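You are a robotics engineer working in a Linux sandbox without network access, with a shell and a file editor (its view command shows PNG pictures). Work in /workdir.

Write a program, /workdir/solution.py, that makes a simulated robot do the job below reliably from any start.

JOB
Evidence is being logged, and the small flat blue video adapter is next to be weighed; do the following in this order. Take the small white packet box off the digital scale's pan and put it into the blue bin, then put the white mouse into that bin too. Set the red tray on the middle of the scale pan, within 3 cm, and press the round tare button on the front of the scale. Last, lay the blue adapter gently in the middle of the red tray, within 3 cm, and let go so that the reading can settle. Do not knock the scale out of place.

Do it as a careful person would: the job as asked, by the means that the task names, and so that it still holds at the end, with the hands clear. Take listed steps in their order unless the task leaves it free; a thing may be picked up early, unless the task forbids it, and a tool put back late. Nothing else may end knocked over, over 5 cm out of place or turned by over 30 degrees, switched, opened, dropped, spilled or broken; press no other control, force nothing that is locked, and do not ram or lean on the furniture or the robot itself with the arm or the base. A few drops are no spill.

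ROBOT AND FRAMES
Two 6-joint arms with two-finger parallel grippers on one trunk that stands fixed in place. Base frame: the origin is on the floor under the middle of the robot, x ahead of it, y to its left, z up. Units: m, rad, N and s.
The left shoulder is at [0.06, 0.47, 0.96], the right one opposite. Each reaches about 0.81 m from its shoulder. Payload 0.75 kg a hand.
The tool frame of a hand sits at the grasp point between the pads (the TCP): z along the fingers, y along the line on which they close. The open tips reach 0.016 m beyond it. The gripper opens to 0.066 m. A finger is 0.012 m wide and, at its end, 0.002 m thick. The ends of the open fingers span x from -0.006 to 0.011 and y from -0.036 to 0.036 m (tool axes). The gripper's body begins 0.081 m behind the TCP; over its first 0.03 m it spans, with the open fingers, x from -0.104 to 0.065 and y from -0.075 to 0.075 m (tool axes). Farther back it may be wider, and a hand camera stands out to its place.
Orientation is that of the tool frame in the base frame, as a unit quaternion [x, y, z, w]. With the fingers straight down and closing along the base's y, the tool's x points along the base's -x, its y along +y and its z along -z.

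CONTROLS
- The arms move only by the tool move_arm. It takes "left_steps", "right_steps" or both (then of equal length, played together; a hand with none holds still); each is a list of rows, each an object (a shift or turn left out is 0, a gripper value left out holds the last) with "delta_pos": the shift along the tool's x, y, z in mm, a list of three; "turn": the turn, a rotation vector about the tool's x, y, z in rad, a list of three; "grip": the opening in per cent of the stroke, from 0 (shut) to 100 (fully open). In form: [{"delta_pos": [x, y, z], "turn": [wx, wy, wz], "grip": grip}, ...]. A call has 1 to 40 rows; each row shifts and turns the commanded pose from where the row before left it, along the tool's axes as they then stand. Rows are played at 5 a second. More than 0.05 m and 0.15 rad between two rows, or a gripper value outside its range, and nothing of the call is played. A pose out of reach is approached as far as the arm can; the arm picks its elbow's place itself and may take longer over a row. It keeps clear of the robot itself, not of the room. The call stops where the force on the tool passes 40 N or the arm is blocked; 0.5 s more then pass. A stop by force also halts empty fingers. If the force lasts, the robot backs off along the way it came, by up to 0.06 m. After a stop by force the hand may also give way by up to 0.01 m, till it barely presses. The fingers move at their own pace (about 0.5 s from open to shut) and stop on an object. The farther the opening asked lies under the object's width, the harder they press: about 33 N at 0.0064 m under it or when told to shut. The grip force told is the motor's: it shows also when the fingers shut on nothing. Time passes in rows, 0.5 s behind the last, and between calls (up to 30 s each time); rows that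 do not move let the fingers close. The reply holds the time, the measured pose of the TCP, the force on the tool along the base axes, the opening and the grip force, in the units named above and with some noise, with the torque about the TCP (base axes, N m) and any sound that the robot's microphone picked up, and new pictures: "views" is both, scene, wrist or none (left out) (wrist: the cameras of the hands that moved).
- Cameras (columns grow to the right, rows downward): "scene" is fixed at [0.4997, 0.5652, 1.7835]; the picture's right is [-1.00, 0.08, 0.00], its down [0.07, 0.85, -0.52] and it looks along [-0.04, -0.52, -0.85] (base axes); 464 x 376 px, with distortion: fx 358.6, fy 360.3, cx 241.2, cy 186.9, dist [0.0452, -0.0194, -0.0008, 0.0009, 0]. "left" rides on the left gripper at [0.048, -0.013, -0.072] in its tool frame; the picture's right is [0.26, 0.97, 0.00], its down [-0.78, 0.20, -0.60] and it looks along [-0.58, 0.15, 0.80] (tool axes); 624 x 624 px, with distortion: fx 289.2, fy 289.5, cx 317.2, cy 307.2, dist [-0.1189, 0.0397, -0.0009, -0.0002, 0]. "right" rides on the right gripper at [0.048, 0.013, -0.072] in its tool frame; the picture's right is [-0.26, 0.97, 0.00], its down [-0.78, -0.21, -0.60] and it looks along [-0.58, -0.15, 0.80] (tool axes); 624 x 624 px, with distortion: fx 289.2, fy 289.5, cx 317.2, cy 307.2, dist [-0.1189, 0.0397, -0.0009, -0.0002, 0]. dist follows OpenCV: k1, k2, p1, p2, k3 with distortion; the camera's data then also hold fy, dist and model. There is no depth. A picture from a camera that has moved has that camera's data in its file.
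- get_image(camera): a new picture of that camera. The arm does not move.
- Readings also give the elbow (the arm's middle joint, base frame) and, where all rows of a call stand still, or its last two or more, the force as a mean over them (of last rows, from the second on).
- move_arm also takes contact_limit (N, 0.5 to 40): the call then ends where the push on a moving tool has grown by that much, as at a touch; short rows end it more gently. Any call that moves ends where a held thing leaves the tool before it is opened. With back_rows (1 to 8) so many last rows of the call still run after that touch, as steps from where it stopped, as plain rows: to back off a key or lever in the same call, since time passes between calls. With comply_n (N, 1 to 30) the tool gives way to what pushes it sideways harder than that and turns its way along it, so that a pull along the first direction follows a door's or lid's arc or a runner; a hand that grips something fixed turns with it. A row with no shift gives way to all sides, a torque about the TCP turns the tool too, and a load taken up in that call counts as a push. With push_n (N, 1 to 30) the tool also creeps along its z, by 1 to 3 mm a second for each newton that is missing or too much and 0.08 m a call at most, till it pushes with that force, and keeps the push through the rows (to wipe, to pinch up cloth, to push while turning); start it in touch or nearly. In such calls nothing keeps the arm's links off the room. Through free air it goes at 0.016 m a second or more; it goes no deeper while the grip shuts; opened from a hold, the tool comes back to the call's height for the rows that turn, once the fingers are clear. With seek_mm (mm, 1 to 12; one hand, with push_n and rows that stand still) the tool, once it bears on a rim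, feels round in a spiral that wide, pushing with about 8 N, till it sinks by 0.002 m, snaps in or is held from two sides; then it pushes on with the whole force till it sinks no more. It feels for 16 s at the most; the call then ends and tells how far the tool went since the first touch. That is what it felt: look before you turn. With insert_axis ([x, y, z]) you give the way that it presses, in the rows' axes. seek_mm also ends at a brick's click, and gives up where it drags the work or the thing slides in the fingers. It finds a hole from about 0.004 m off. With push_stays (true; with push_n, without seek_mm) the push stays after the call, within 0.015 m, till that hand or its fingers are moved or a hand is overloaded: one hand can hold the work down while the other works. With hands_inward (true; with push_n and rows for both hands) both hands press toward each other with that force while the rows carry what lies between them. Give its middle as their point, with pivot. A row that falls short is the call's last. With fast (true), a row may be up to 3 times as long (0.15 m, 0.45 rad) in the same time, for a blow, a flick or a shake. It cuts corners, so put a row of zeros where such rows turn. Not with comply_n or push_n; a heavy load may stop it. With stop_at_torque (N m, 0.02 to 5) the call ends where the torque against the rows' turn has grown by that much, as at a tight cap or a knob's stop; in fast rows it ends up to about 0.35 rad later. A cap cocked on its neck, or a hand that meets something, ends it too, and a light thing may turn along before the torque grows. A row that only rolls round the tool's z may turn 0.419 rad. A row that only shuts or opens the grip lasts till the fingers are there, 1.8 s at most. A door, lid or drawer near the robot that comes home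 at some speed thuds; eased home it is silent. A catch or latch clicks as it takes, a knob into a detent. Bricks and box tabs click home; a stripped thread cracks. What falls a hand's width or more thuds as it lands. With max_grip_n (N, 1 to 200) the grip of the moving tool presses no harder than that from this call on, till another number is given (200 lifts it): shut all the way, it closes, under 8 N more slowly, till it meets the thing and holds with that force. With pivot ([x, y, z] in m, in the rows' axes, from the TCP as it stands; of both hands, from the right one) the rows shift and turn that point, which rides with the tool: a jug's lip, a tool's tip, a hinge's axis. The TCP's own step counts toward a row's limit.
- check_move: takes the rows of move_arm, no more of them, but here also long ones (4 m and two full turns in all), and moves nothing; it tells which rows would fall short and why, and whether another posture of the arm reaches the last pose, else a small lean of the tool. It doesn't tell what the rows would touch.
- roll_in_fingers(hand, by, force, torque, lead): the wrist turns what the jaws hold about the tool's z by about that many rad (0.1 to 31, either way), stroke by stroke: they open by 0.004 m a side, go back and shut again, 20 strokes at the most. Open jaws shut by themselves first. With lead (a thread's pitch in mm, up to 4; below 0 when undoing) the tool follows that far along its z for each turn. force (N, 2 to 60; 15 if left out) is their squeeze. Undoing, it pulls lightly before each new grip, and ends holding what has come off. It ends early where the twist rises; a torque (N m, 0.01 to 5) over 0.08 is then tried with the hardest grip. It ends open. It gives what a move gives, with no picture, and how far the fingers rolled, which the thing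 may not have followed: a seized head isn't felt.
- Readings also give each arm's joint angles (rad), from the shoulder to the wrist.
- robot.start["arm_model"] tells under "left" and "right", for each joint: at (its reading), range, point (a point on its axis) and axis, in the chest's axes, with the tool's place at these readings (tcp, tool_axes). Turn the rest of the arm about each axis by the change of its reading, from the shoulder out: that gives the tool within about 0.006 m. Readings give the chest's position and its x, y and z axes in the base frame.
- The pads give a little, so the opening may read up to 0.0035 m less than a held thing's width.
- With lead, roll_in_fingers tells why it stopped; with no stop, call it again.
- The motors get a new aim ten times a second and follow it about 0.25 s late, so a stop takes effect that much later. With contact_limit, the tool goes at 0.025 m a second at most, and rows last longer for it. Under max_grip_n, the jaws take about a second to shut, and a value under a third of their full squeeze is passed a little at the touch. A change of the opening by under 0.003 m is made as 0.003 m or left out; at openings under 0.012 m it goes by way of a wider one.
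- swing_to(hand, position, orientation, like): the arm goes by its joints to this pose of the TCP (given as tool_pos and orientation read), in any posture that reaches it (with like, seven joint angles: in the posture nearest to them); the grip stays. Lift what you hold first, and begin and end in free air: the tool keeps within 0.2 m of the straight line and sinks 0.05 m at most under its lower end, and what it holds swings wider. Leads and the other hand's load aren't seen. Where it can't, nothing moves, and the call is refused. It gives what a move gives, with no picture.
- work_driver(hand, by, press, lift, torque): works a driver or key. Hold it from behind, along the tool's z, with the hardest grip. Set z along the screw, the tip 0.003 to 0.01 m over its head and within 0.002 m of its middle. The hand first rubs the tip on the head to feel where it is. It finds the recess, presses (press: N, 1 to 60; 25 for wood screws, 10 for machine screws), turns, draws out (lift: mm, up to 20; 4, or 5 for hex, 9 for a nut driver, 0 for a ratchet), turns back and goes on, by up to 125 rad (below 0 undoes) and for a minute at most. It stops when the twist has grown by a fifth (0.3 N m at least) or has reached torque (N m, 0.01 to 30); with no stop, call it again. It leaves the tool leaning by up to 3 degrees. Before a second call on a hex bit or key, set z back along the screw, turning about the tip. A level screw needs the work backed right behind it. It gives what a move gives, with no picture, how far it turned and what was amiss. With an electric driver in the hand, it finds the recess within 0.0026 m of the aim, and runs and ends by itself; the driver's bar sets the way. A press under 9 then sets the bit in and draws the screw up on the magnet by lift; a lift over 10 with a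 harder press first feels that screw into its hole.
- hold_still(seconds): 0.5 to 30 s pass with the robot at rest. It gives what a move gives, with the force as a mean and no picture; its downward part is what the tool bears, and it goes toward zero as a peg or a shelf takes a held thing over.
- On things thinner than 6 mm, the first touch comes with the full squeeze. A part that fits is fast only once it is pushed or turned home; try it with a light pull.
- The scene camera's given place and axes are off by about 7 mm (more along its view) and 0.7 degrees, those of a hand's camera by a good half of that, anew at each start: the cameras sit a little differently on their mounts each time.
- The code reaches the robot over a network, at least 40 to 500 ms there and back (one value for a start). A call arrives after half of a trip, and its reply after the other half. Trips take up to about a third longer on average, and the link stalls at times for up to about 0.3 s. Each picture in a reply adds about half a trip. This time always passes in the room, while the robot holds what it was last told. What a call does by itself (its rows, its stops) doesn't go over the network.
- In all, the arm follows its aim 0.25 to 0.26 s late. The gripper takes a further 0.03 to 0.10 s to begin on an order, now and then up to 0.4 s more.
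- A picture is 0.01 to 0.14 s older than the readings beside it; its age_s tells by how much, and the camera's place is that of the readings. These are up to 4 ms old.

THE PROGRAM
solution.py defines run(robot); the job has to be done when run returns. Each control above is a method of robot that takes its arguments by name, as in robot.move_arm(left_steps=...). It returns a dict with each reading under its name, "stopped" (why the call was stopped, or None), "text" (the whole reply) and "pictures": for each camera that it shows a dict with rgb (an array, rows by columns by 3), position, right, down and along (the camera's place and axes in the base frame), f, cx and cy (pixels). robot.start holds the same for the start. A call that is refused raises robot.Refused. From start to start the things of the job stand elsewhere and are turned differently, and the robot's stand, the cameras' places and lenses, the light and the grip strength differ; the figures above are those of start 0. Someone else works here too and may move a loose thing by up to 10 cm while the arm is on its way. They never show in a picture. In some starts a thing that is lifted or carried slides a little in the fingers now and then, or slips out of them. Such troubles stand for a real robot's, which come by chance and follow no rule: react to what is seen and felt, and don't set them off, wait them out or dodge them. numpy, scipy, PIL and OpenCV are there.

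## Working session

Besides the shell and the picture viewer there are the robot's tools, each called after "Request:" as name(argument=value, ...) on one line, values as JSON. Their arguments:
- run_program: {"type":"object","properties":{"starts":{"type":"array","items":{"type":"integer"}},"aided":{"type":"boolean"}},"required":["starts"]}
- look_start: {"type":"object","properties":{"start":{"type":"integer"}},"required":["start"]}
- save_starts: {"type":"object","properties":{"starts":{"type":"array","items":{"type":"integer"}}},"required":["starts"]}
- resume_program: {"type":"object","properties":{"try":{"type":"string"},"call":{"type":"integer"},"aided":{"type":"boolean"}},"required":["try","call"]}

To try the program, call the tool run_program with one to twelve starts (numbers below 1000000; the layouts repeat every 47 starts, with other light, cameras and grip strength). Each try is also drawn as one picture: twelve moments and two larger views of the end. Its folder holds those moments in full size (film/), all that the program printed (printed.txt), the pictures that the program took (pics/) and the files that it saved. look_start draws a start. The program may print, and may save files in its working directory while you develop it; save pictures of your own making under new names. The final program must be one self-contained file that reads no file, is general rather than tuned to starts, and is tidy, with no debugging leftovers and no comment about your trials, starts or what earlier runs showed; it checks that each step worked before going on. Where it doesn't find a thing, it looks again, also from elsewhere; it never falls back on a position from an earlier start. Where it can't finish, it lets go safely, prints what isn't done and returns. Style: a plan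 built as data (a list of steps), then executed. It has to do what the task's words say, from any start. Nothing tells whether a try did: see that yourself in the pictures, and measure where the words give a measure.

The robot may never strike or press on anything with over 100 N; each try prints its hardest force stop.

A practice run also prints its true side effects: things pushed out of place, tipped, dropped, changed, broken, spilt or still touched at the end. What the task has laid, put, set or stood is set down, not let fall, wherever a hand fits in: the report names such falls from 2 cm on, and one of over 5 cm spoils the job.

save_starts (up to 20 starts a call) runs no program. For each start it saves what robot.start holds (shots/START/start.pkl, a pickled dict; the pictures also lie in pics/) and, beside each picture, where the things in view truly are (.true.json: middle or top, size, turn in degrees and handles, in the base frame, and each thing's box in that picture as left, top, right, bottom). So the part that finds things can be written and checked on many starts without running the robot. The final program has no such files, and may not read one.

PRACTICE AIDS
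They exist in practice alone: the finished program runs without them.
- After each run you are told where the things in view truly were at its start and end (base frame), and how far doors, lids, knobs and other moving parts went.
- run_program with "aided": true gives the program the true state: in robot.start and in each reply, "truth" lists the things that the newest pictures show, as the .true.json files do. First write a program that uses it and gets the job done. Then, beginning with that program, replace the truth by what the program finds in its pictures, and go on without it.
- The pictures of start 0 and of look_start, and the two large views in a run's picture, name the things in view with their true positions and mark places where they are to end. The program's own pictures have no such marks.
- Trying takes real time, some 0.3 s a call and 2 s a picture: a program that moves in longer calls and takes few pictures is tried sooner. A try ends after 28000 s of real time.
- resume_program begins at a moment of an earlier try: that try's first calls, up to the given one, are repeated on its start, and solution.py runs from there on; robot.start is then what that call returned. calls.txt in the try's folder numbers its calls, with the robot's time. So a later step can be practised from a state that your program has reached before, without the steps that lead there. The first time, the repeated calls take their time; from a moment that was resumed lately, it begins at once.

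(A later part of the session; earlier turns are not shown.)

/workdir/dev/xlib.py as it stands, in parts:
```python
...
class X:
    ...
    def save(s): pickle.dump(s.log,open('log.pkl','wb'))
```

Request:
run_program(starts=[600,601,602,603,604,605,606,607,608,609,610,611])

```text
start 600: the program ran to its end; ended at 412 s after 124 calls; force stops 0; side effects: none; picture: runs/027_start600/film.png
truly, at the start (base frame, m): screen wipes box middle [0.51, 0.04, 1.0], turned 180.0 degrees; parts bin middle [0.625, -0.185, 0.885], turned 0.0 degrees; mouse middle [0.421, -0.119, 0.857], turned -107.0 degrees; reject tray middle [0.435, -0.372, 0.852], turned -180.0 degrees; parcel scale pan top [0.51, 0.11, 0.945], turned -90.0 degrees; parcel scale tare button middle [0.346, 0.05, 0.904], slid to -0.0 (shut 0.0, open 0.002); video adapter middle [0.502, 0.367, 0.848], turned -21.0 degrees; parcel scale middle [0.49, 0.11, 1.05], turned -90.0 degrees
truly, at the end (base frame, m): screen wipes box middle [0.657, -0.141, 0.899], turned -103.0 degrees; parts bin middle [0.625, -0.185, 0.885], turned 0.0 degrees; mouse middle [0.635, -0.23, 0.861], turned 137.0 degrees; reject tray middle [0.508, 0.111, 0.957], turned 115.0 degrees; parcel scale pan top [0.51, 0.11, 0.945], turned -90.0 degrees; parcel scale tare button middle [0.346, 0.05, 0.904], slid to -0.0 (shut 0.0, open 0.002); video adapter middle [0.507, 0.11, 0.956], turned 115.0 degrees; mouse middle [0.52, -0.6, 0.857], turned -95.0 degrees; second near repair desk laptop lid middle [0.57, 0.67, 0.864], turned to -0.0 degrees (shut 0.0, open 130.0)
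truly, parts that move: parcel scale tare button slides from 0 (shut) to 2 (open) mm: -0 at the start, -0 to 2 on the way, -0 at the end; second near repair desk laptop lid turns from 0 (shut) to 130 (open) degrees: -0 at the start, -0 to -0 on the way, -0 at the end

start 601: the program ran to its end; ended at 353 s after 118 calls; force stops 0; side effects: none; picture: runs/027_start601/film.png
truly, at the start (base frame, m): screen wipes box middle [0.51, 0.04, 1.0], turned 180.0 degrees; parts bin middle [0.589, -0.192, 0.885], turned 166.0 degrees; mouse middle [0.365, -0.216, 0.857], turned -94.0 degrees; reject tray middle [0.431, -0.375, 0.852], turned 180.0 degrees; parcel scale tare button middle [0.346, 0.05, 0.904], slid to -0.0 (shut 0.0, open 0.002); video adapter middle [0.548, 0.385, 0.848], turned -75.0 degrees; note pad middle [0.45, 0.7, 0.87], turned -160.0 degrees; parcel scale middle [0.49, 0.11, 1.05], turned -90.0 degrees; second near repair desk laptop lid middle [0.57, 0.67, 0.864], turned to -0.0 degrees (shut 0.0, open 130.0); laptop middle [0.57, 0.67, 0.849], turned -176.0 degrees; laptop power adapter middle [0.63, 0.66, 0.887], turned -172.0 degrees
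truly, at the end (base frame, m): screen wipes box middle [0.617, -0.152, 0.899], turned -102.0 degrees; parts bin middle [0.589, -0.192, 0.885], turned 166.0 degrees; mouse middle [0.566, -0.217, 0.861], turned -103.0 degrees; reject tray middle [0.511, 0.11, 0.957], turned 113.0 degrees; parcel scale pan top [0.51, 0.11, 0.945], turned -90.0 degrees; parcel scale tare button middle [0.346, 0.05, 0.904], slid to -0.0 (shut 0.0, open 0.002); video adapter middle [0.512, 0.11, 0.956], turned -67.0 degrees; note pad middle [0.45, 0.7, 0.87], turned -160.0 degrees; mouse middle [0.52, -0.6, 0.857], turned -95.0 degrees; second near repair desk laptop lid middle [0.57, 0.67, 0.864], turned to -0.0 degrees (shut 0.0, open 130.0); laptop middle [0.57, 0.67, 0.849], turned -176.0 degrees; laptop power adapter middle [0.63, 0.66, 0.887], turned -172.0 degrees
truly, parts that move: parcel scale tare button slides from 0 (shut) to 2 (open) mm: -0 at the start, -0 to 2 on the way, -0 at the end; second near repair desk laptop lid turns from 0 (shut) to 130 (open) degrees: -0 at the start, -0 to -0 on the way, -0 at the end

start 602: the program ran to its end; ended at 376 s after 119 calls; force stops 0; side effects: none; picture: runs/027_start602/film.png
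truly, at the start (base frame, m): screen wipes box middle [0.51, 0.04, 1.0], turned 180.0 degrees; parts bin middle [0.647, -0.198, 0.885], turned 7.0 degrees; mouse middle [0.402, -0.181, 0.857], turned 90.0 degrees; reject tray middle [0.435, -0.358, 0.852], turned -180.0 degrees; parcel scale tare button middle [0.346, 0.05, 0.904], slid to -0.0 (shut 0.0, open 0.002); video adapter middle [0.396, 0.363, 0.848], turned -5.0 degrees; note pad middle [0.45, 0.7, 0.87], turned -160.0 degrees; parcel scale middle [0.49, 0.11, 1.05], turned -90.0 degrees; second near repair desk laptop lid middle [0.57, 0.67, 0.864], turned to -0.0 degrees (shut 0.0, open 130.0); laptop middle [0.57, 0.67, 0.849], turned -176.0 degrees; laptop power adapter middle [0.63, 0.66, 0.887], turned -172.0 degrees
truly, at the end (base frame, m): screen wipes box middle [0.666, -0.15, 0.899], turned -110.0 degrees; parts bin middle [0.647, -0.198, 0.885], turned 7.0 degrees; mouse middle [0.632, -0.242, 0.861], turned 92.0 degrees; reject tray middle [0.51, 0.111, 0.957], turned -113.0 degrees; parcel scale pan top [0.51, 0.11, 0.945], turned -90.0 degrees; parcel scale tare button middle [0.346, 0.05, 0.904], slid to -0.0 (shut 0.0, open 0.002); video adapter middle [0.509, 0.11, 0.956], turned 67.0 degrees; note pad middle [0.45, 0.7, 0.87], turned -160.0 degrees; mouse middle [0.52, -0.6, 0.857], turned -95.0 degrees; second near repair desk laptop lid middle [0.57, 0.67, 0.864], turned to -0.0 degrees (shut 0.0, open 130.0); laptop middle [0.57, 0.67, 0.849], turned -176.0 degrees; laptop power adapter middle [0.63, 0.66, 0.887], turned -172.0 degrees
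truly, parts that move: parcel scale tare button slides from 0 (shut) to 2 (open) mm: -0 at the start, -0 to 2 on the way, -0 at the end; second near repair desk laptop lid turns from 0 (shut) to 130 (open) degrees: -0 at the start, -0 to -0 on the way, -0 at the end
put the mouse into the bin: the mouse is not where it was

start 603: the program ran to its end; ended at 429 s after 125 calls; force stops 0; side effects: none; picture: runs/027_start603/film.png
truly, at the start (base frame, m): screen wipes box middle [0.51, 0.04, 1.0], turned 180.0 degrees; parts bin middle [0.64, -0.28, 0.885], turned 169.0 degrees; mouse middle [0.488, -0.198, 0.857], turned 2.0 degrees; reject tray middle [0.425, -0.356, 0.852], turned 180.0 degrees; parcel scale pan top [0.51, 0.11, 0.945], turned -90.0 degrees; parcel scale tare button middle [0.346, 0.05, 0.904], slid to -0.0 (shut 0.0, open 0.002); video adapter middle [0.505, 0.42, 0.848], turned 126.0 degrees; parcel scale middle [0.49, 0.11, 1.05], turned -90.0 degrees
truly, at the end (base frame, m): screen wipes box middle [0.682, -0.239, 0.899], turned -128.0 degrees; parts bin middle [0.64, -0.28, 0.885], turned 169.0 degrees; mouse middle [0.627, -0.316, 0.861], turned -1.0 degrees; reject tray middle [0.512, 0.109, 0.957], turned -115.0 degrees; parcel scale pan top [0.51, 0.11, 0.945], turned -90.0 degrees; parcel scale tare button middle [0.346, 0.05, 0.904], slid to -0.0 (shut 0.0, open 0.002); video adapter middle [0.511, 0.11, 0.956], turned 65.0 degrees; mouse middle [0.52, -0.6, 0.857], turned -95.0 degrees; second near repair desk laptop lid middle [0.57, 0.67, 0.864], turned to -0.0 degrees (shut 0.0, open 130.0); laptop middle [0.57, 0.67, 0.849], turned -176.0 degrees
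truly, parts that move: parcel scale tare button slides from 0 (shut) to 2 (open) mm: -0 at the start, -0 to 2 on the way, -0 at the end; second near repair desk laptop lid turns from 0 (shut) to 130 (open) degrees: -0 at the start, -0 to -0 on the way, -0 at the end

start 604: the program ran to its end; ended at 599 s after 169 calls; force stops 0; side effects: none; picture: runs/027_start604/film.png
truly, at the start (base frame, m): screen wipes box middle [0.51, 0.14, 1.0], turned 180.0 degrees; parts bin middle [0.611, -0.089, 0.885], turned -93.0 degrees; mouse middle [0.433, -0.045, 0.857], turned 10.0 degrees; reject tray middle [0.41, -0.241, 0.852], turned 180.0 degrees; parcel scale pan top [0.51, 0.21, 0.945], turned -90.0 degrees; parcel scale tare button middle [0.347, 0.15, 0.904], slid to -0.0 (shut 0.0, open 0.002); video adapter middle [0.538, 0.443, 0.848], turned -78.0 degrees; parcel scale middle [0.49, 0.21, 1.05], turned -90.0 degrees
truly, at the end (base frame, m): screen wipes box middle [0.659, -0.087, 0.899], turned 17.0 degrees; parts bin middle [0.611, -0.089, 0.885], turned -93.0 degrees; mouse middle [0.577, -0.057, 0.861], turned -56.0 degrees; reject tray middle [0.509, 0.21, 0.957], turned -34.0 degrees; parcel scale pan top [0.51, 0.21, 0.945], turned -90.0 degrees; parcel scale tare button middle [0.347, 0.15, 0.904], slid to -0.0 (shut 0.0, open 0.002); video adapter middle [0.511, 0.21, 0.956], turned -34.0 degrees; mouse middle [0.52, -0.5, 0.857], turned -95.0 degrees; parcel scale middle [0.49, 0.21, 1.05], turned -90.0 degrees; note pad middle [0.45, 0.8, 0.87], turned -160.0 degrees
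truly, parts that move: parcel scale tare button slides from 0 (shut) to 2 (open) mm: -0 at the start, -0 to 2 on the way, -0 at the end; second near repair desk laptop lid turns from 0 (shut) to 130 (open) degrees: -0 at the start, -0 to -0 on the way, -0 at the end
put the mouse into the bin: the mouse is not where it was

start 605: the program ran to its end; ended at 468 s after 149 calls; force stops 0; side effects: none; picture: runs/027_start605/film.png
truly, at the start (base frame, m): screen wipes box middle [0.51, 0.09, 1.0], turned 180.0 degrees; parts bin middle [0.594, -0.121, 0.885], turned 93.0 degrees; mouse middle [0.368, -0.17, 0.857], turned -90.0 degrees; reject tray middle [0.406, -0.264, 0.852], turned 180.0 degrees; parcel scale pan top [0.51, 0.16, 0.945], turned -90.0 degrees; parcel scale tare button middle [0.346, 0.1, 0.904], slid to -0.0 (shut 0.0, open 0.002); video adapter middle [0.419, 0.402, 0.848], turned -155.0 degrees; note pad middle [0.45, 0.75, 0.87], turned -160.0 degrees; parcel scale middle [0.49, 0.16, 1.05], turned -90.0 degrees; second near repair desk laptop lid middle [0.57, 0.72, 0.864], turned to -0.0 degrees (shut 0.0, open 130.0); laptop middle [0.57, 0.72, 0.849], turned -176.0 degrees
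truly, at the end (base frame, m): screen wipes box middle [0.64, -0.089, 0.899], turned -153.0 degrees; parts bin middle [0.594, -0.121, 0.885], turned 93.0 degrees; mouse middle [0.559, -0.132, 0.861], turned -97.0 degrees; reject tray middle [0.509, 0.156, 0.957], turned -114.0 degrees; parcel scale pan top [0.51, 0.16, 0.945], turned -90.0 degrees; parcel scale tare button middle [0.346, 0.1, 0.904], slid to -0.0 (shut 0.0, open 0.002); video adapter middle [0.509, 0.155, 0.956], turned -114.0 degrees; mouse middle [0.52, -0.55, 0.857], turned -95.0 degrees; parcel scale middle [0.49, 0.16, 1.05], turned -90.0 degrees
truly, parts that move: parcel scale tare button slides from 0 (shut) to 2 (open) mm: -0 at the start, -0 to 2 on the way, -0 at the end; second near repair desk laptop lid turns from 0 (shut) to 130 (open) degrees: -0 at the start, -0 to -0 on the way, -0 at the end
put the mouse into the bin: the mouse is not where it was
put the mouse into the bin: the mouse is not where it was

start 606: the program ran to its end; ended at 435 s after 133 calls; force stops 0; side effects: none; picture: runs/027_start606/film.png
truly, at the start (base frame, m): screen wipes box middle [0.51, 0.04, 1.0], turned 180.0 degrees; parts bin middle [0.605, -0.234, 0.885], turned 84.0 degrees; mouse middle [0.404, -0.225, 0.857], turned -38.0 degrees; reject tray middle [0.432, -0.418, 0.852], turned 180.0 degrees; parcel scale pan top [0.51, 0.11, 0.945], turned -90.0 degrees; parcel scale tare button middle [0.346, 0.05, 0.904], slid to -0.0 (shut 0.0, open 0.002); video adapter middle [0.531, 0.355, 0.848], turned -65.0 degrees; note pad middle [0.45, 0.7, 0.87], turned -160.0 degrees; parcel scale middle [0.49, 0.11, 1.05], turned -90.0 degrees; second near repair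 desk laptop lid middle [0.57, 0.67, 0.864], turned to -0.0 degrees (shut 0.0, open 130.0); laptop middle [0.57, 0.67, 0.849], turned -176.0 degrees; laptop power adapter middle [0.63, 0.66, 0.887], turned -172.0 degrees
truly, at the end (base frame, m): screen wipes box middle [0.648, -0.268, 0.899], turned 159.0 degrees; parts bin middle [0.605, -0.234, 0.885], turned 84.0 degrees; mouse middle [0.572, -0.213, 0.861], turned -91.0 degrees; reject tray middle [0.515, 0.109, 0.957], turned 112.0 degrees; parcel scale pan top [0.51, 0.11, 0.945], turned -90.0 degrees; parcel scale tare button middle [0.346, 0.05, 0.904], slid to -0.0 (shut 0.0, open 0.002); video adapter middle [0.514, 0.11, 0.956], turned 113.0 degrees; mouse middle [0.52, -0.6, 0.857], turned -95.0 degrees; second near repair desk laptop lid middle [0.57, 0.67, 0.864], turned to -0.0 degrees (shut 0.0, open 130.0)
truly, parts that move: parcel scale tare button slides from 0 (shut) to 2 (open) mm: -0 at the start, -0 to 2 on the way, -0 at the end; second near repair desk laptop lid turns from 0 (shut) to 130 (open) degrees: -0 at the start, -0 to -0 on the way, -0 at the end
put the adapter into the tray: the fingers missed the adapter

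start 607: the program ran to its end; ended at 358 s after 124 calls; force stops 0; side effects: none; picture: runs/027_start607/film.png
truly, at the start (base frame, m): screen wipes box middle [0.51, 0.04, 1.0], turned 180.0 degrees; parts bin middle [0.558, -0.197, 0.885], turned 180.0 degrees; mouse middle [0.377, -0.238, 0.857], turned -57.0 degrees; reject tray middle [0.426, -0.367, 0.852], turned 180.0 degrees; parcel scale pan top [0.51, 0.11, 0.945], turned -90.0 degrees; parcel scale tare button middle [0.346, 0.05, 0.904], slid to -0.0 (shut 0.0, open 0.002); video adapter middle [0.457, 0.363, 0.848], turned 149.0 degrees; note pad middle [0.45, 0.7, 0.87], turned -160.0 degrees; parcel scale middle [0.49, 0.11, 1.05], turned -90.0 degrees; second near repair desk laptop lid middle [0.57, 0.67, 0.864], turned to -0.0 degrees (shut 0.0, open 130.0); laptop middle [0.57, 0.67, 0.849], turned -176.0 degrees; laptop power adapter middle [0.63, 0.66, 0.887], turned -172.0 degrees
truly, at the end (base frame, m): screen wipes box middle [0.563, -0.138, 0.899], turned 179.0 degrees; parts bin middle [0.558, -0.197, 0.885], turned 180.0 degrees; mouse middle [0.567, -0.236, 0.861], turned -178.0 degrees; reject tray middle [0.51, 0.11, 0.957], turned -115.0 degrees; parcel scale pan top [0.51, 0.11, 0.945], turned -90.0 degrees; parcel scale tare button middle [0.346, 0.05, 0.904], slid to -0.0 (shut 0.0, open 0.002); video adapter middle [0.509, 0.109, 0.956], turned -114.0 degrees; note pad middle [0.45, 0.7, 0.87], turned -160.0 degrees; mouse middle [0.52, -0.6, 0.857], turned -95.0 degrees; second near repair desk laptop lid middle [0.57, 0.67, 0.864], turned to -0.0 degrees (shut 0.0, open 130.0)
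truly, parts that move: parcel scale tare button slides from 0 (shut) to 2 (open) mm: -0 at the start, -0 to 2 on the way, -0 at the end; second near repair desk laptop lid turns from 0 (shut) to 130 (open) degrees: -0 at the start, -0 to -0 on the way, -0 at the end

start 608: the program ran to its end; ended at 379 s after 124 calls; force stops 0; side effects: none; picture: runs/027_start608/film.png
truly, at the start (base frame, m): screen wipes box middle [0.51, 0.04, 1.0], turned 180.0 degrees; parts bin middle [0.62, -0.242, 0.885], turned 178.0 degrees; mouse middle [0.417, -0.187, 0.857], turned 74.0 degrees; reject tray middle [0.434, -0.383, 0.852], turned 180.0 degrees; parcel scale tare button middle [0.346, 0.05, 0.904], slid to -0.0 (shut 0.0, open 0.002); video adapter middle [0.426, 0.433, 0.848], turned 119.0 degrees; note pad middle [0.45, 0.7, 0.87], turned -160.0 degrees; parcel scale middle [0.49, 0.11, 1.05], turned -90.0 degrees; second near repair desk laptop lid middle [0.57, 0.67, 0.864], turned to -0.0 degrees (shut 0.0, open 130.0); laptop middle [0.57, 0.67, 0.849], turned -176.0 degrees; laptop power adapter middle [0.63, 0.66, 0.887], turned -172.0 degrees
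truly, at the end (base frame, m): screen wipes box middle [0.659, -0.201, 0.899], turned -108.0 degrees; parts bin middle [0.62, -0.242, 0.885], turned 178.0 degrees; mouse middle [0.603, -0.267, 0.861], turned 90.0 degrees; reject tray middle [0.51, 0.11, 0.957], turned -68.0 degrees; parcel scale pan top [0.51, 0.11, 0.945], turned -90.0 degrees; parcel scale tare button middle [0.346, 0.05, 0.904], slid to -0.0 (shut 0.0, open 0.002); video adapter middle [0.511, 0.11, 0.956], turned 110.0 degrees; note pad middle [0.45, 0.7, 0.87], turned -160.0 degrees; mouse middle [0.52, -0.6, 0.857], turned -95.0 degrees; second near repair desk laptop lid middle [0.57, 0.67, 0.864], turned to -0.0 degrees (shut 0.0, open 130.0); laptop middle [0.57, 0.67, 0.849], turned -176.0 degrees; laptop power adapter middle [0.63, 0.66, 0.887], turned -172.0 degrees
truly, parts that move: parcel scale tare button slides from 0 (shut) to 2 (open) mm: -0 at the start, -0 to 2 on the way, -0 at the end; second near repair desk laptop lid turns from 0 (shut) to 130 (open) degrees: -0 at the start, -0 to -0 on the way, -0 at the end

start 609: the program ran to its end; ended at 989 s after 222 calls; force stops 1, the hardest at 40 N; side effects: mouse was let fall 2 cm into its place; picture: runs/027_start609/film.png
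truly, at the start (base frame, m): screen wipes box middle [0.56, 0.19, 1.0], turned 180.0 degrees; parts bin middle [0.639, -0.016, 0.885], turned -100.0 degrees; mouse middle [0.389, 0.013, 0.857], turned -10.0 degrees; reject tray middle [0.484, -0.255, 0.852], turned 180.0 degrees; parcel scale pan top [0.56, 0.26, 0.945], turned -90.0 degrees; parcel scale tare button middle [0.396, 0.2, 0.904], slid to -0.0 (shut 0.0, open 0.002); video adapter middle [0.466, 0.465, 0.848], turned -165.0 degrees; parcel scale middle [0.54, 0.26, 1.05], turned -90.0 degrees; mouse middle [0.57, -0.45, 0.857], turned -95.0 degrees; tied power cable middle [0.69, -0.65, 1.199], turned -175.0 degrees
truly, at the end (base frame, m): screen wipes box middle [0.645, -0.052, 0.899], turned 146.0 degrees; parts bin middle [0.639, -0.016, 0.885], turned -100.0 degrees; mouse middle [0.601, 0.041, 0.861], turned -88.0 degrees; reject tray middle [0.561, 0.26, 0.957], turned -27.0 degrees; parcel scale pan top [0.56, 0.26, 0.945], turned -90.0 degrees; parcel scale tare button middle [0.396, 0.2, 0.904], slid to -0.0 (shut 0.0, open 0.002); video adapter middle [0.561, 0.262, 0.956], turned -26.0 degrees; mouse middle [0.57, -0.45, 0.857], turned -95.0 degrees; parcel scale middle [0.54, 0.26, 1.05], turned -90.0 degrees
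truly, parts that move: parcel scale tare button slides from 0 (shut) to 2 (open) mm: -0 at the start, -0 to 2 on the way, -0 at the end; second near repair desk laptop lid turns from 0 (shut) to 130 (open) degrees: -0 at the start, -0 to -0 on the way, -0 at the end
put the mouse into the bin: the mouse is not where it was
put the adapter into the tray: the adapter slipped out of the fingers
put the adapter into the tray: the adapter is not where it was

start 610: the program ran to its end; ended at 368 s after 118 calls; force stops 0; side effects: none; picture: runs/027_start610/film.png
truly, at the start (base frame, m): screen wipes box middle [0.51, 0.04, 1.0], turned 180.0 degrees; parts bin middle [0.609, -0.217, 0.885], turned -174.0 degrees; mouse middle [0.349, -0.218, 0.857], turned -101.0 degrees; reject tray middle [0.422, -0.408, 0.852], turned 180.0 degrees; parcel scale pan top [0.51, 0.11, 0.945], turned -90.0 degrees; parcel scale tare button middle [0.346, 0.05, 0.904], slid to -0.0 (shut 0.0, open 0.002); video adapter middle [0.504, 0.335, 0.848], turned 177.0 degrees; note pad middle [0.45, 0.7, 0.87], turned -160.0 degrees; second near repair desk laptop lid middle [0.57, 0.67, 0.864], turned to -0.0 degrees (shut 0.0, open 130.0); parcel scale middle [0.49, 0.11, 1.05], turned -90.0 degrees; laptop middle [0.57, 0.67, 0.849], turned -176.0 degrees; laptop power adapter middle [0.63, 0.66, 0.887], turned -172.0 degrees
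truly, at the end (base frame, m): screen wipes box middle [0.607, -0.159, 0.899], turned -175.0 degrees; parts bin middle [0.609, -0.217, 0.885], turned -174.0 degrees; mouse middle [0.612, -0.256, 0.861], turned -180.0 degrees; reject tray middle [0.511, 0.112, 0.957], turned 114.0 degrees; parcel scale pan top [0.51, 0.11, 0.945], turned -90.0 degrees; parcel scale tare button middle [0.346, 0.05, 0.904], slid to -0.0 (shut 0.0, open 0.002); video adapter middle [0.514, 0.112, 0.956], turned -67.0 degrees; mouse middle [0.52, -0.6, 0.857], turned -95.0 degrees; second near repair desk laptop lid middle [0.57, 0.67, 0.864], turned to -0.0 degrees (shut 0.0, open 130.0); laptop middle [0.57, 0.67, 0.849], turned -176.0 degrees
truly, parts that move: parcel scale tare button slides from 0 (shut) to 2 (open) mm: -0 at the start, -0 to 2 on the way, -0 at the end; second near repair desk laptop lid turns from 0 (shut) to 130 (open) degrees: -0 at the start, -0 to -0 on the way, -0 at the end
put the mouse into the bin: the mouse is not where it was

start 611: the program ran to its end; ended at 609 s after 175 calls; force stops 0; side effects: none; picture: runs/027_start611/film.png
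truly, at the start (base frame, m): screen wipes box middle [0.56, 0.09, 1.0], turned 180.0 degrees; parts bin middle [0.63, -0.12, 0.885], turned 180.0 degrees; mouse middle [0.414, -0.161, 0.857], turned -63.0 degrees; reject tray middle [0.486, -0.307, 0.852], turned 180.0 degrees; parcel scale pan top [0.56, 0.16, 0.945], turned -90.0 degrees; parcel scale tare button middle [0.396, 0.1, 0.904], slid to -0.0 (shut 0.0, open 0.002); video adapter middle [0.557, 0.387, 0.848], turned 149.0 degrees; note pad middle [0.5, 0.75, 0.87], turned -160.0 degrees
truly, at the end (base frame, m): screen wipes box middle [0.66, -0.073, 0.899], turned 51.0 degrees; parts bin middle [0.63, -0.12, 0.885], turned -180.0 degrees; mouse middle [0.617, -0.148, 0.861], turned -90.0 degrees; reject tray middle [0.561, 0.158, 0.957], turned 154.0 degrees; parcel scale pan top [0.56, 0.16, 0.945], turned -90.0 degrees; parcel scale tare button middle [0.396, 0.1, 0.904], slid to -0.0 (shut 0.0, open 0.002); video adapter middle [0.561, 0.158, 0.956], turned -169.0 degrees; mouse middle [0.57, -0.55, 0.857], turned -95.0 degrees
truly, parts that move: parcel scale tare button slides from 0 (shut) to 2 (open) mm: -0 at the start, -0 to 2 on the way, -0 at the end; second near repair desk laptop lid turns from 0 (shut) to 130 (open) degrees: -0 at the start, -0 to -0 on the way, -0 at the end
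put the box into the bin: the box is not where it was
```

```bash
cd /workdir && md5sum solution.py dev/old/final_c.py && wc -l solution.py && ls -d runs/027* && ls runs/027_start609 && cat runs/027_start609/printed.txt && grep -n "open(\|pickle\|imwrite\|imread\|truth" solution.py
```

```text
4fe32143423ea5427067e20f027887de  solution.py
4fe32143423ea5427067e20f027887de  dev/old/final_c.py
1744 solution.py
runs/027_start600
runs/027_start601
runs/027_start602
runs/027_start603
runs/027_start604
runs/027_start605
runs/027_start606
runs/027_start607
runs/027_start608
runs/027_start609
runs/027_start610
runs/027_start611
calls.txt
film
film.png
pics
printed.txt
solution.py
put the mouse into the bin: the mouse is not where it was
put the adapter into the tray: the adapter slipped out of the fingers
put the adapter into the tray: the adapter is not where it was
```

View /workdir/runs/027_start609/film.png

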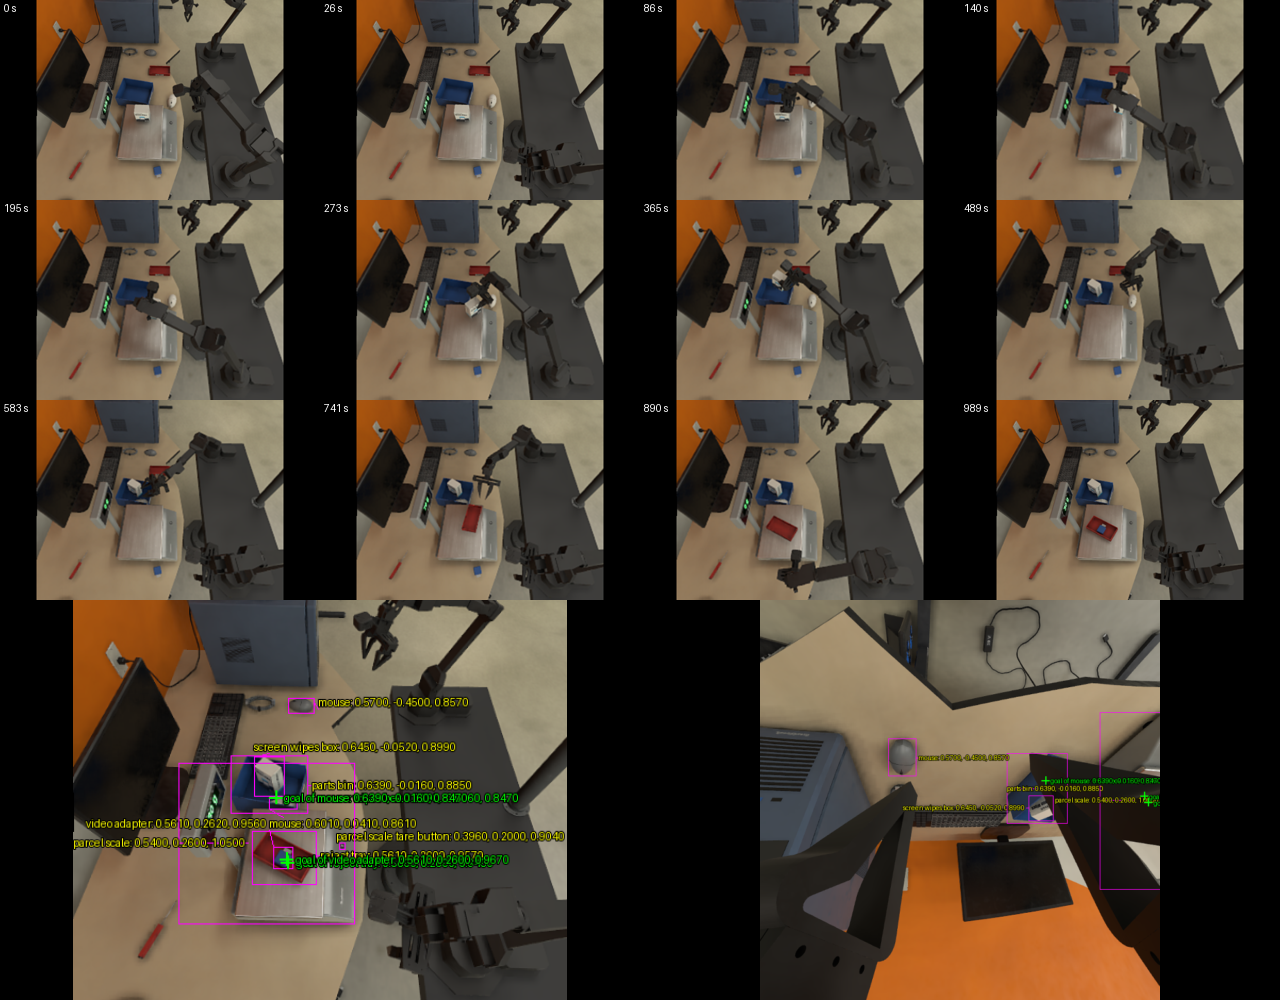

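```bash
cd /workdir && for d in runs/027_start6*; do echo "== $d $(md5sum < $d/solution.py | cut -c1-8)"; cat $d/printed.txt; done; python3 - <<'E'
from PIL import Image
import glob
ims=[]
for d in sorted(glob.glob('runs/027_start6*')):
    f=sorted(glob.glob(d+'/film/*'))
    print(d,f[-1],len(f))
    im=Image.open(d+'/film.png').convert('RGB').crop((73,600,567,1000))
    ims.append(im)
W,H=ims[0].size
o=Image.new('RGB',(W*4,H*3))
for i,im in enumerate(ims): o.paste(im,((i%4)*W,(i//4)*H))
o.save('dev/ends_027.png')
E
```

```text
== runs/027_start600 4fe32143
== runs/027_start601 4fe32143
== runs/027_start602 4fe32143
put the mouse into the bin: the mouse is not where it was
== runs/027_start603 4fe32143
== runs/027_start604 4fe32143
put the mouse into the bin: the mouse is not where it was
== runs/027_start605 4fe32143
put the mouse into the bin: the mouse is not where it was
put the mouse into the bin: the mouse is not where it was
== runs/027_start606 4fe32143
put the adapter into the tray: the fingers missed the adapter
== runs/027_start607 4fe32143
== runs/027_start608 4fe32143
== runs/027_start609 4fe32143
put the mouse into the bin: the mouse is not where it was
put the adapter into the tray: the adapter slipped out of the fingers
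put the adapter into the tray: the adapter is not where it was
== runs/027_start610 4fe32143
put the mouse into the bin: the mouse is not where it was
== runs/027_start611 4fe32143
put the box into the bin: the box is not where it was
runs/027_start600 runs/027_start600/film/11_412s.png 12
runs/027_start601 runs/027_start601/film/11_353s.png 12
runs/027_start602 runs/027_start602/film/11_376s.png 12
runs/027_start603 runs/027_start603/film/11_429s.png 12
runs/027_start604 runs/027_start604/film/11_599s.png 12
runs/027_start605 runs/027_start605/film/11_468s.png 12
runs/027_start606 runs/027_start606/film/11_435s.png 12
runs/027_start607 runs/027_start607/film/11_358s.png 12
runs/027_start608 runs/027_start608/film/11_379s.png 12
runs/027_start609 runs/027_start609/film/11_989s.png 12
runs/027_start610 runs/027_start610/film/11_368s.png 12
runs/027_start611 runs/027_start611/film/11_609s.png 12
```

View /workdir/dev/ends_027.png

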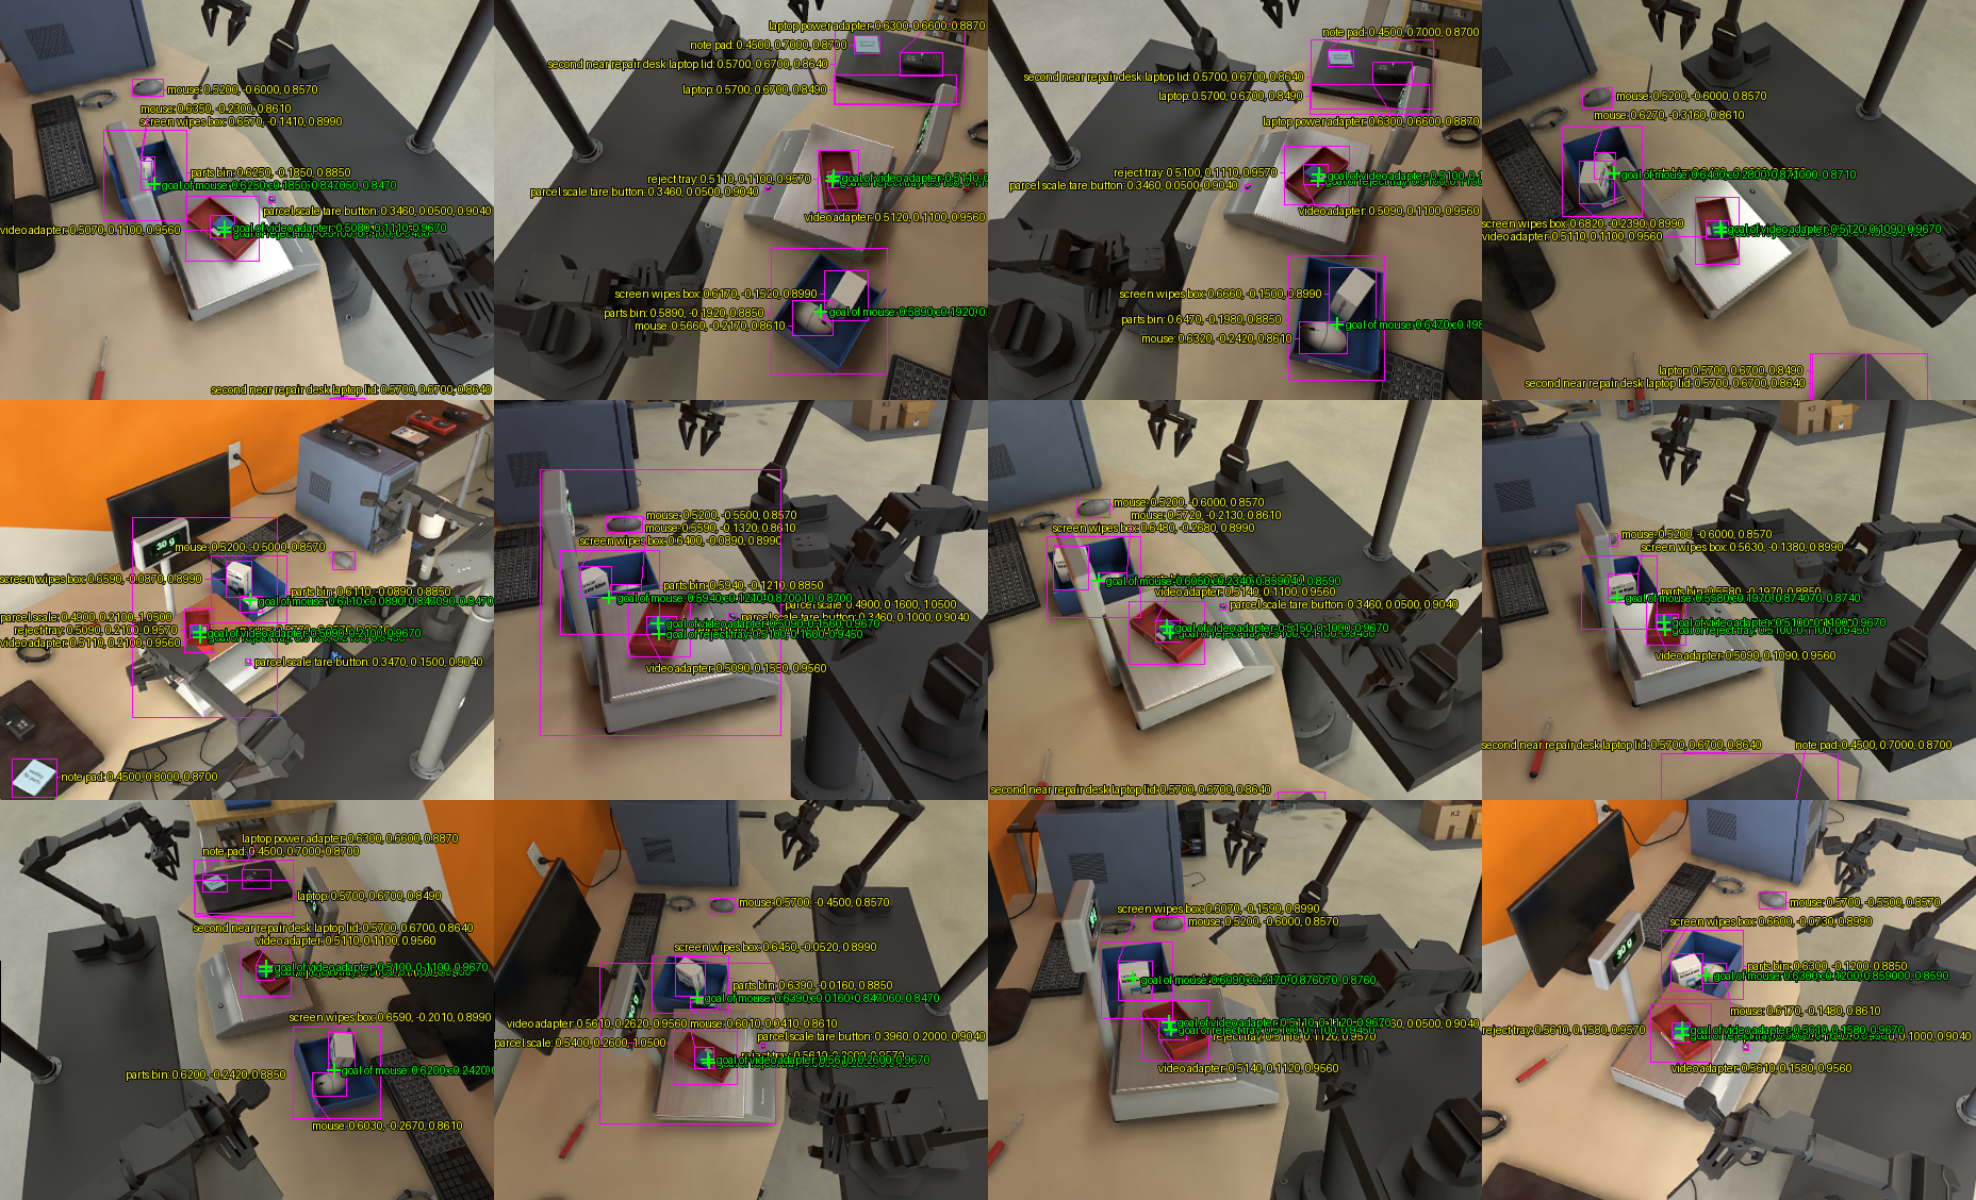

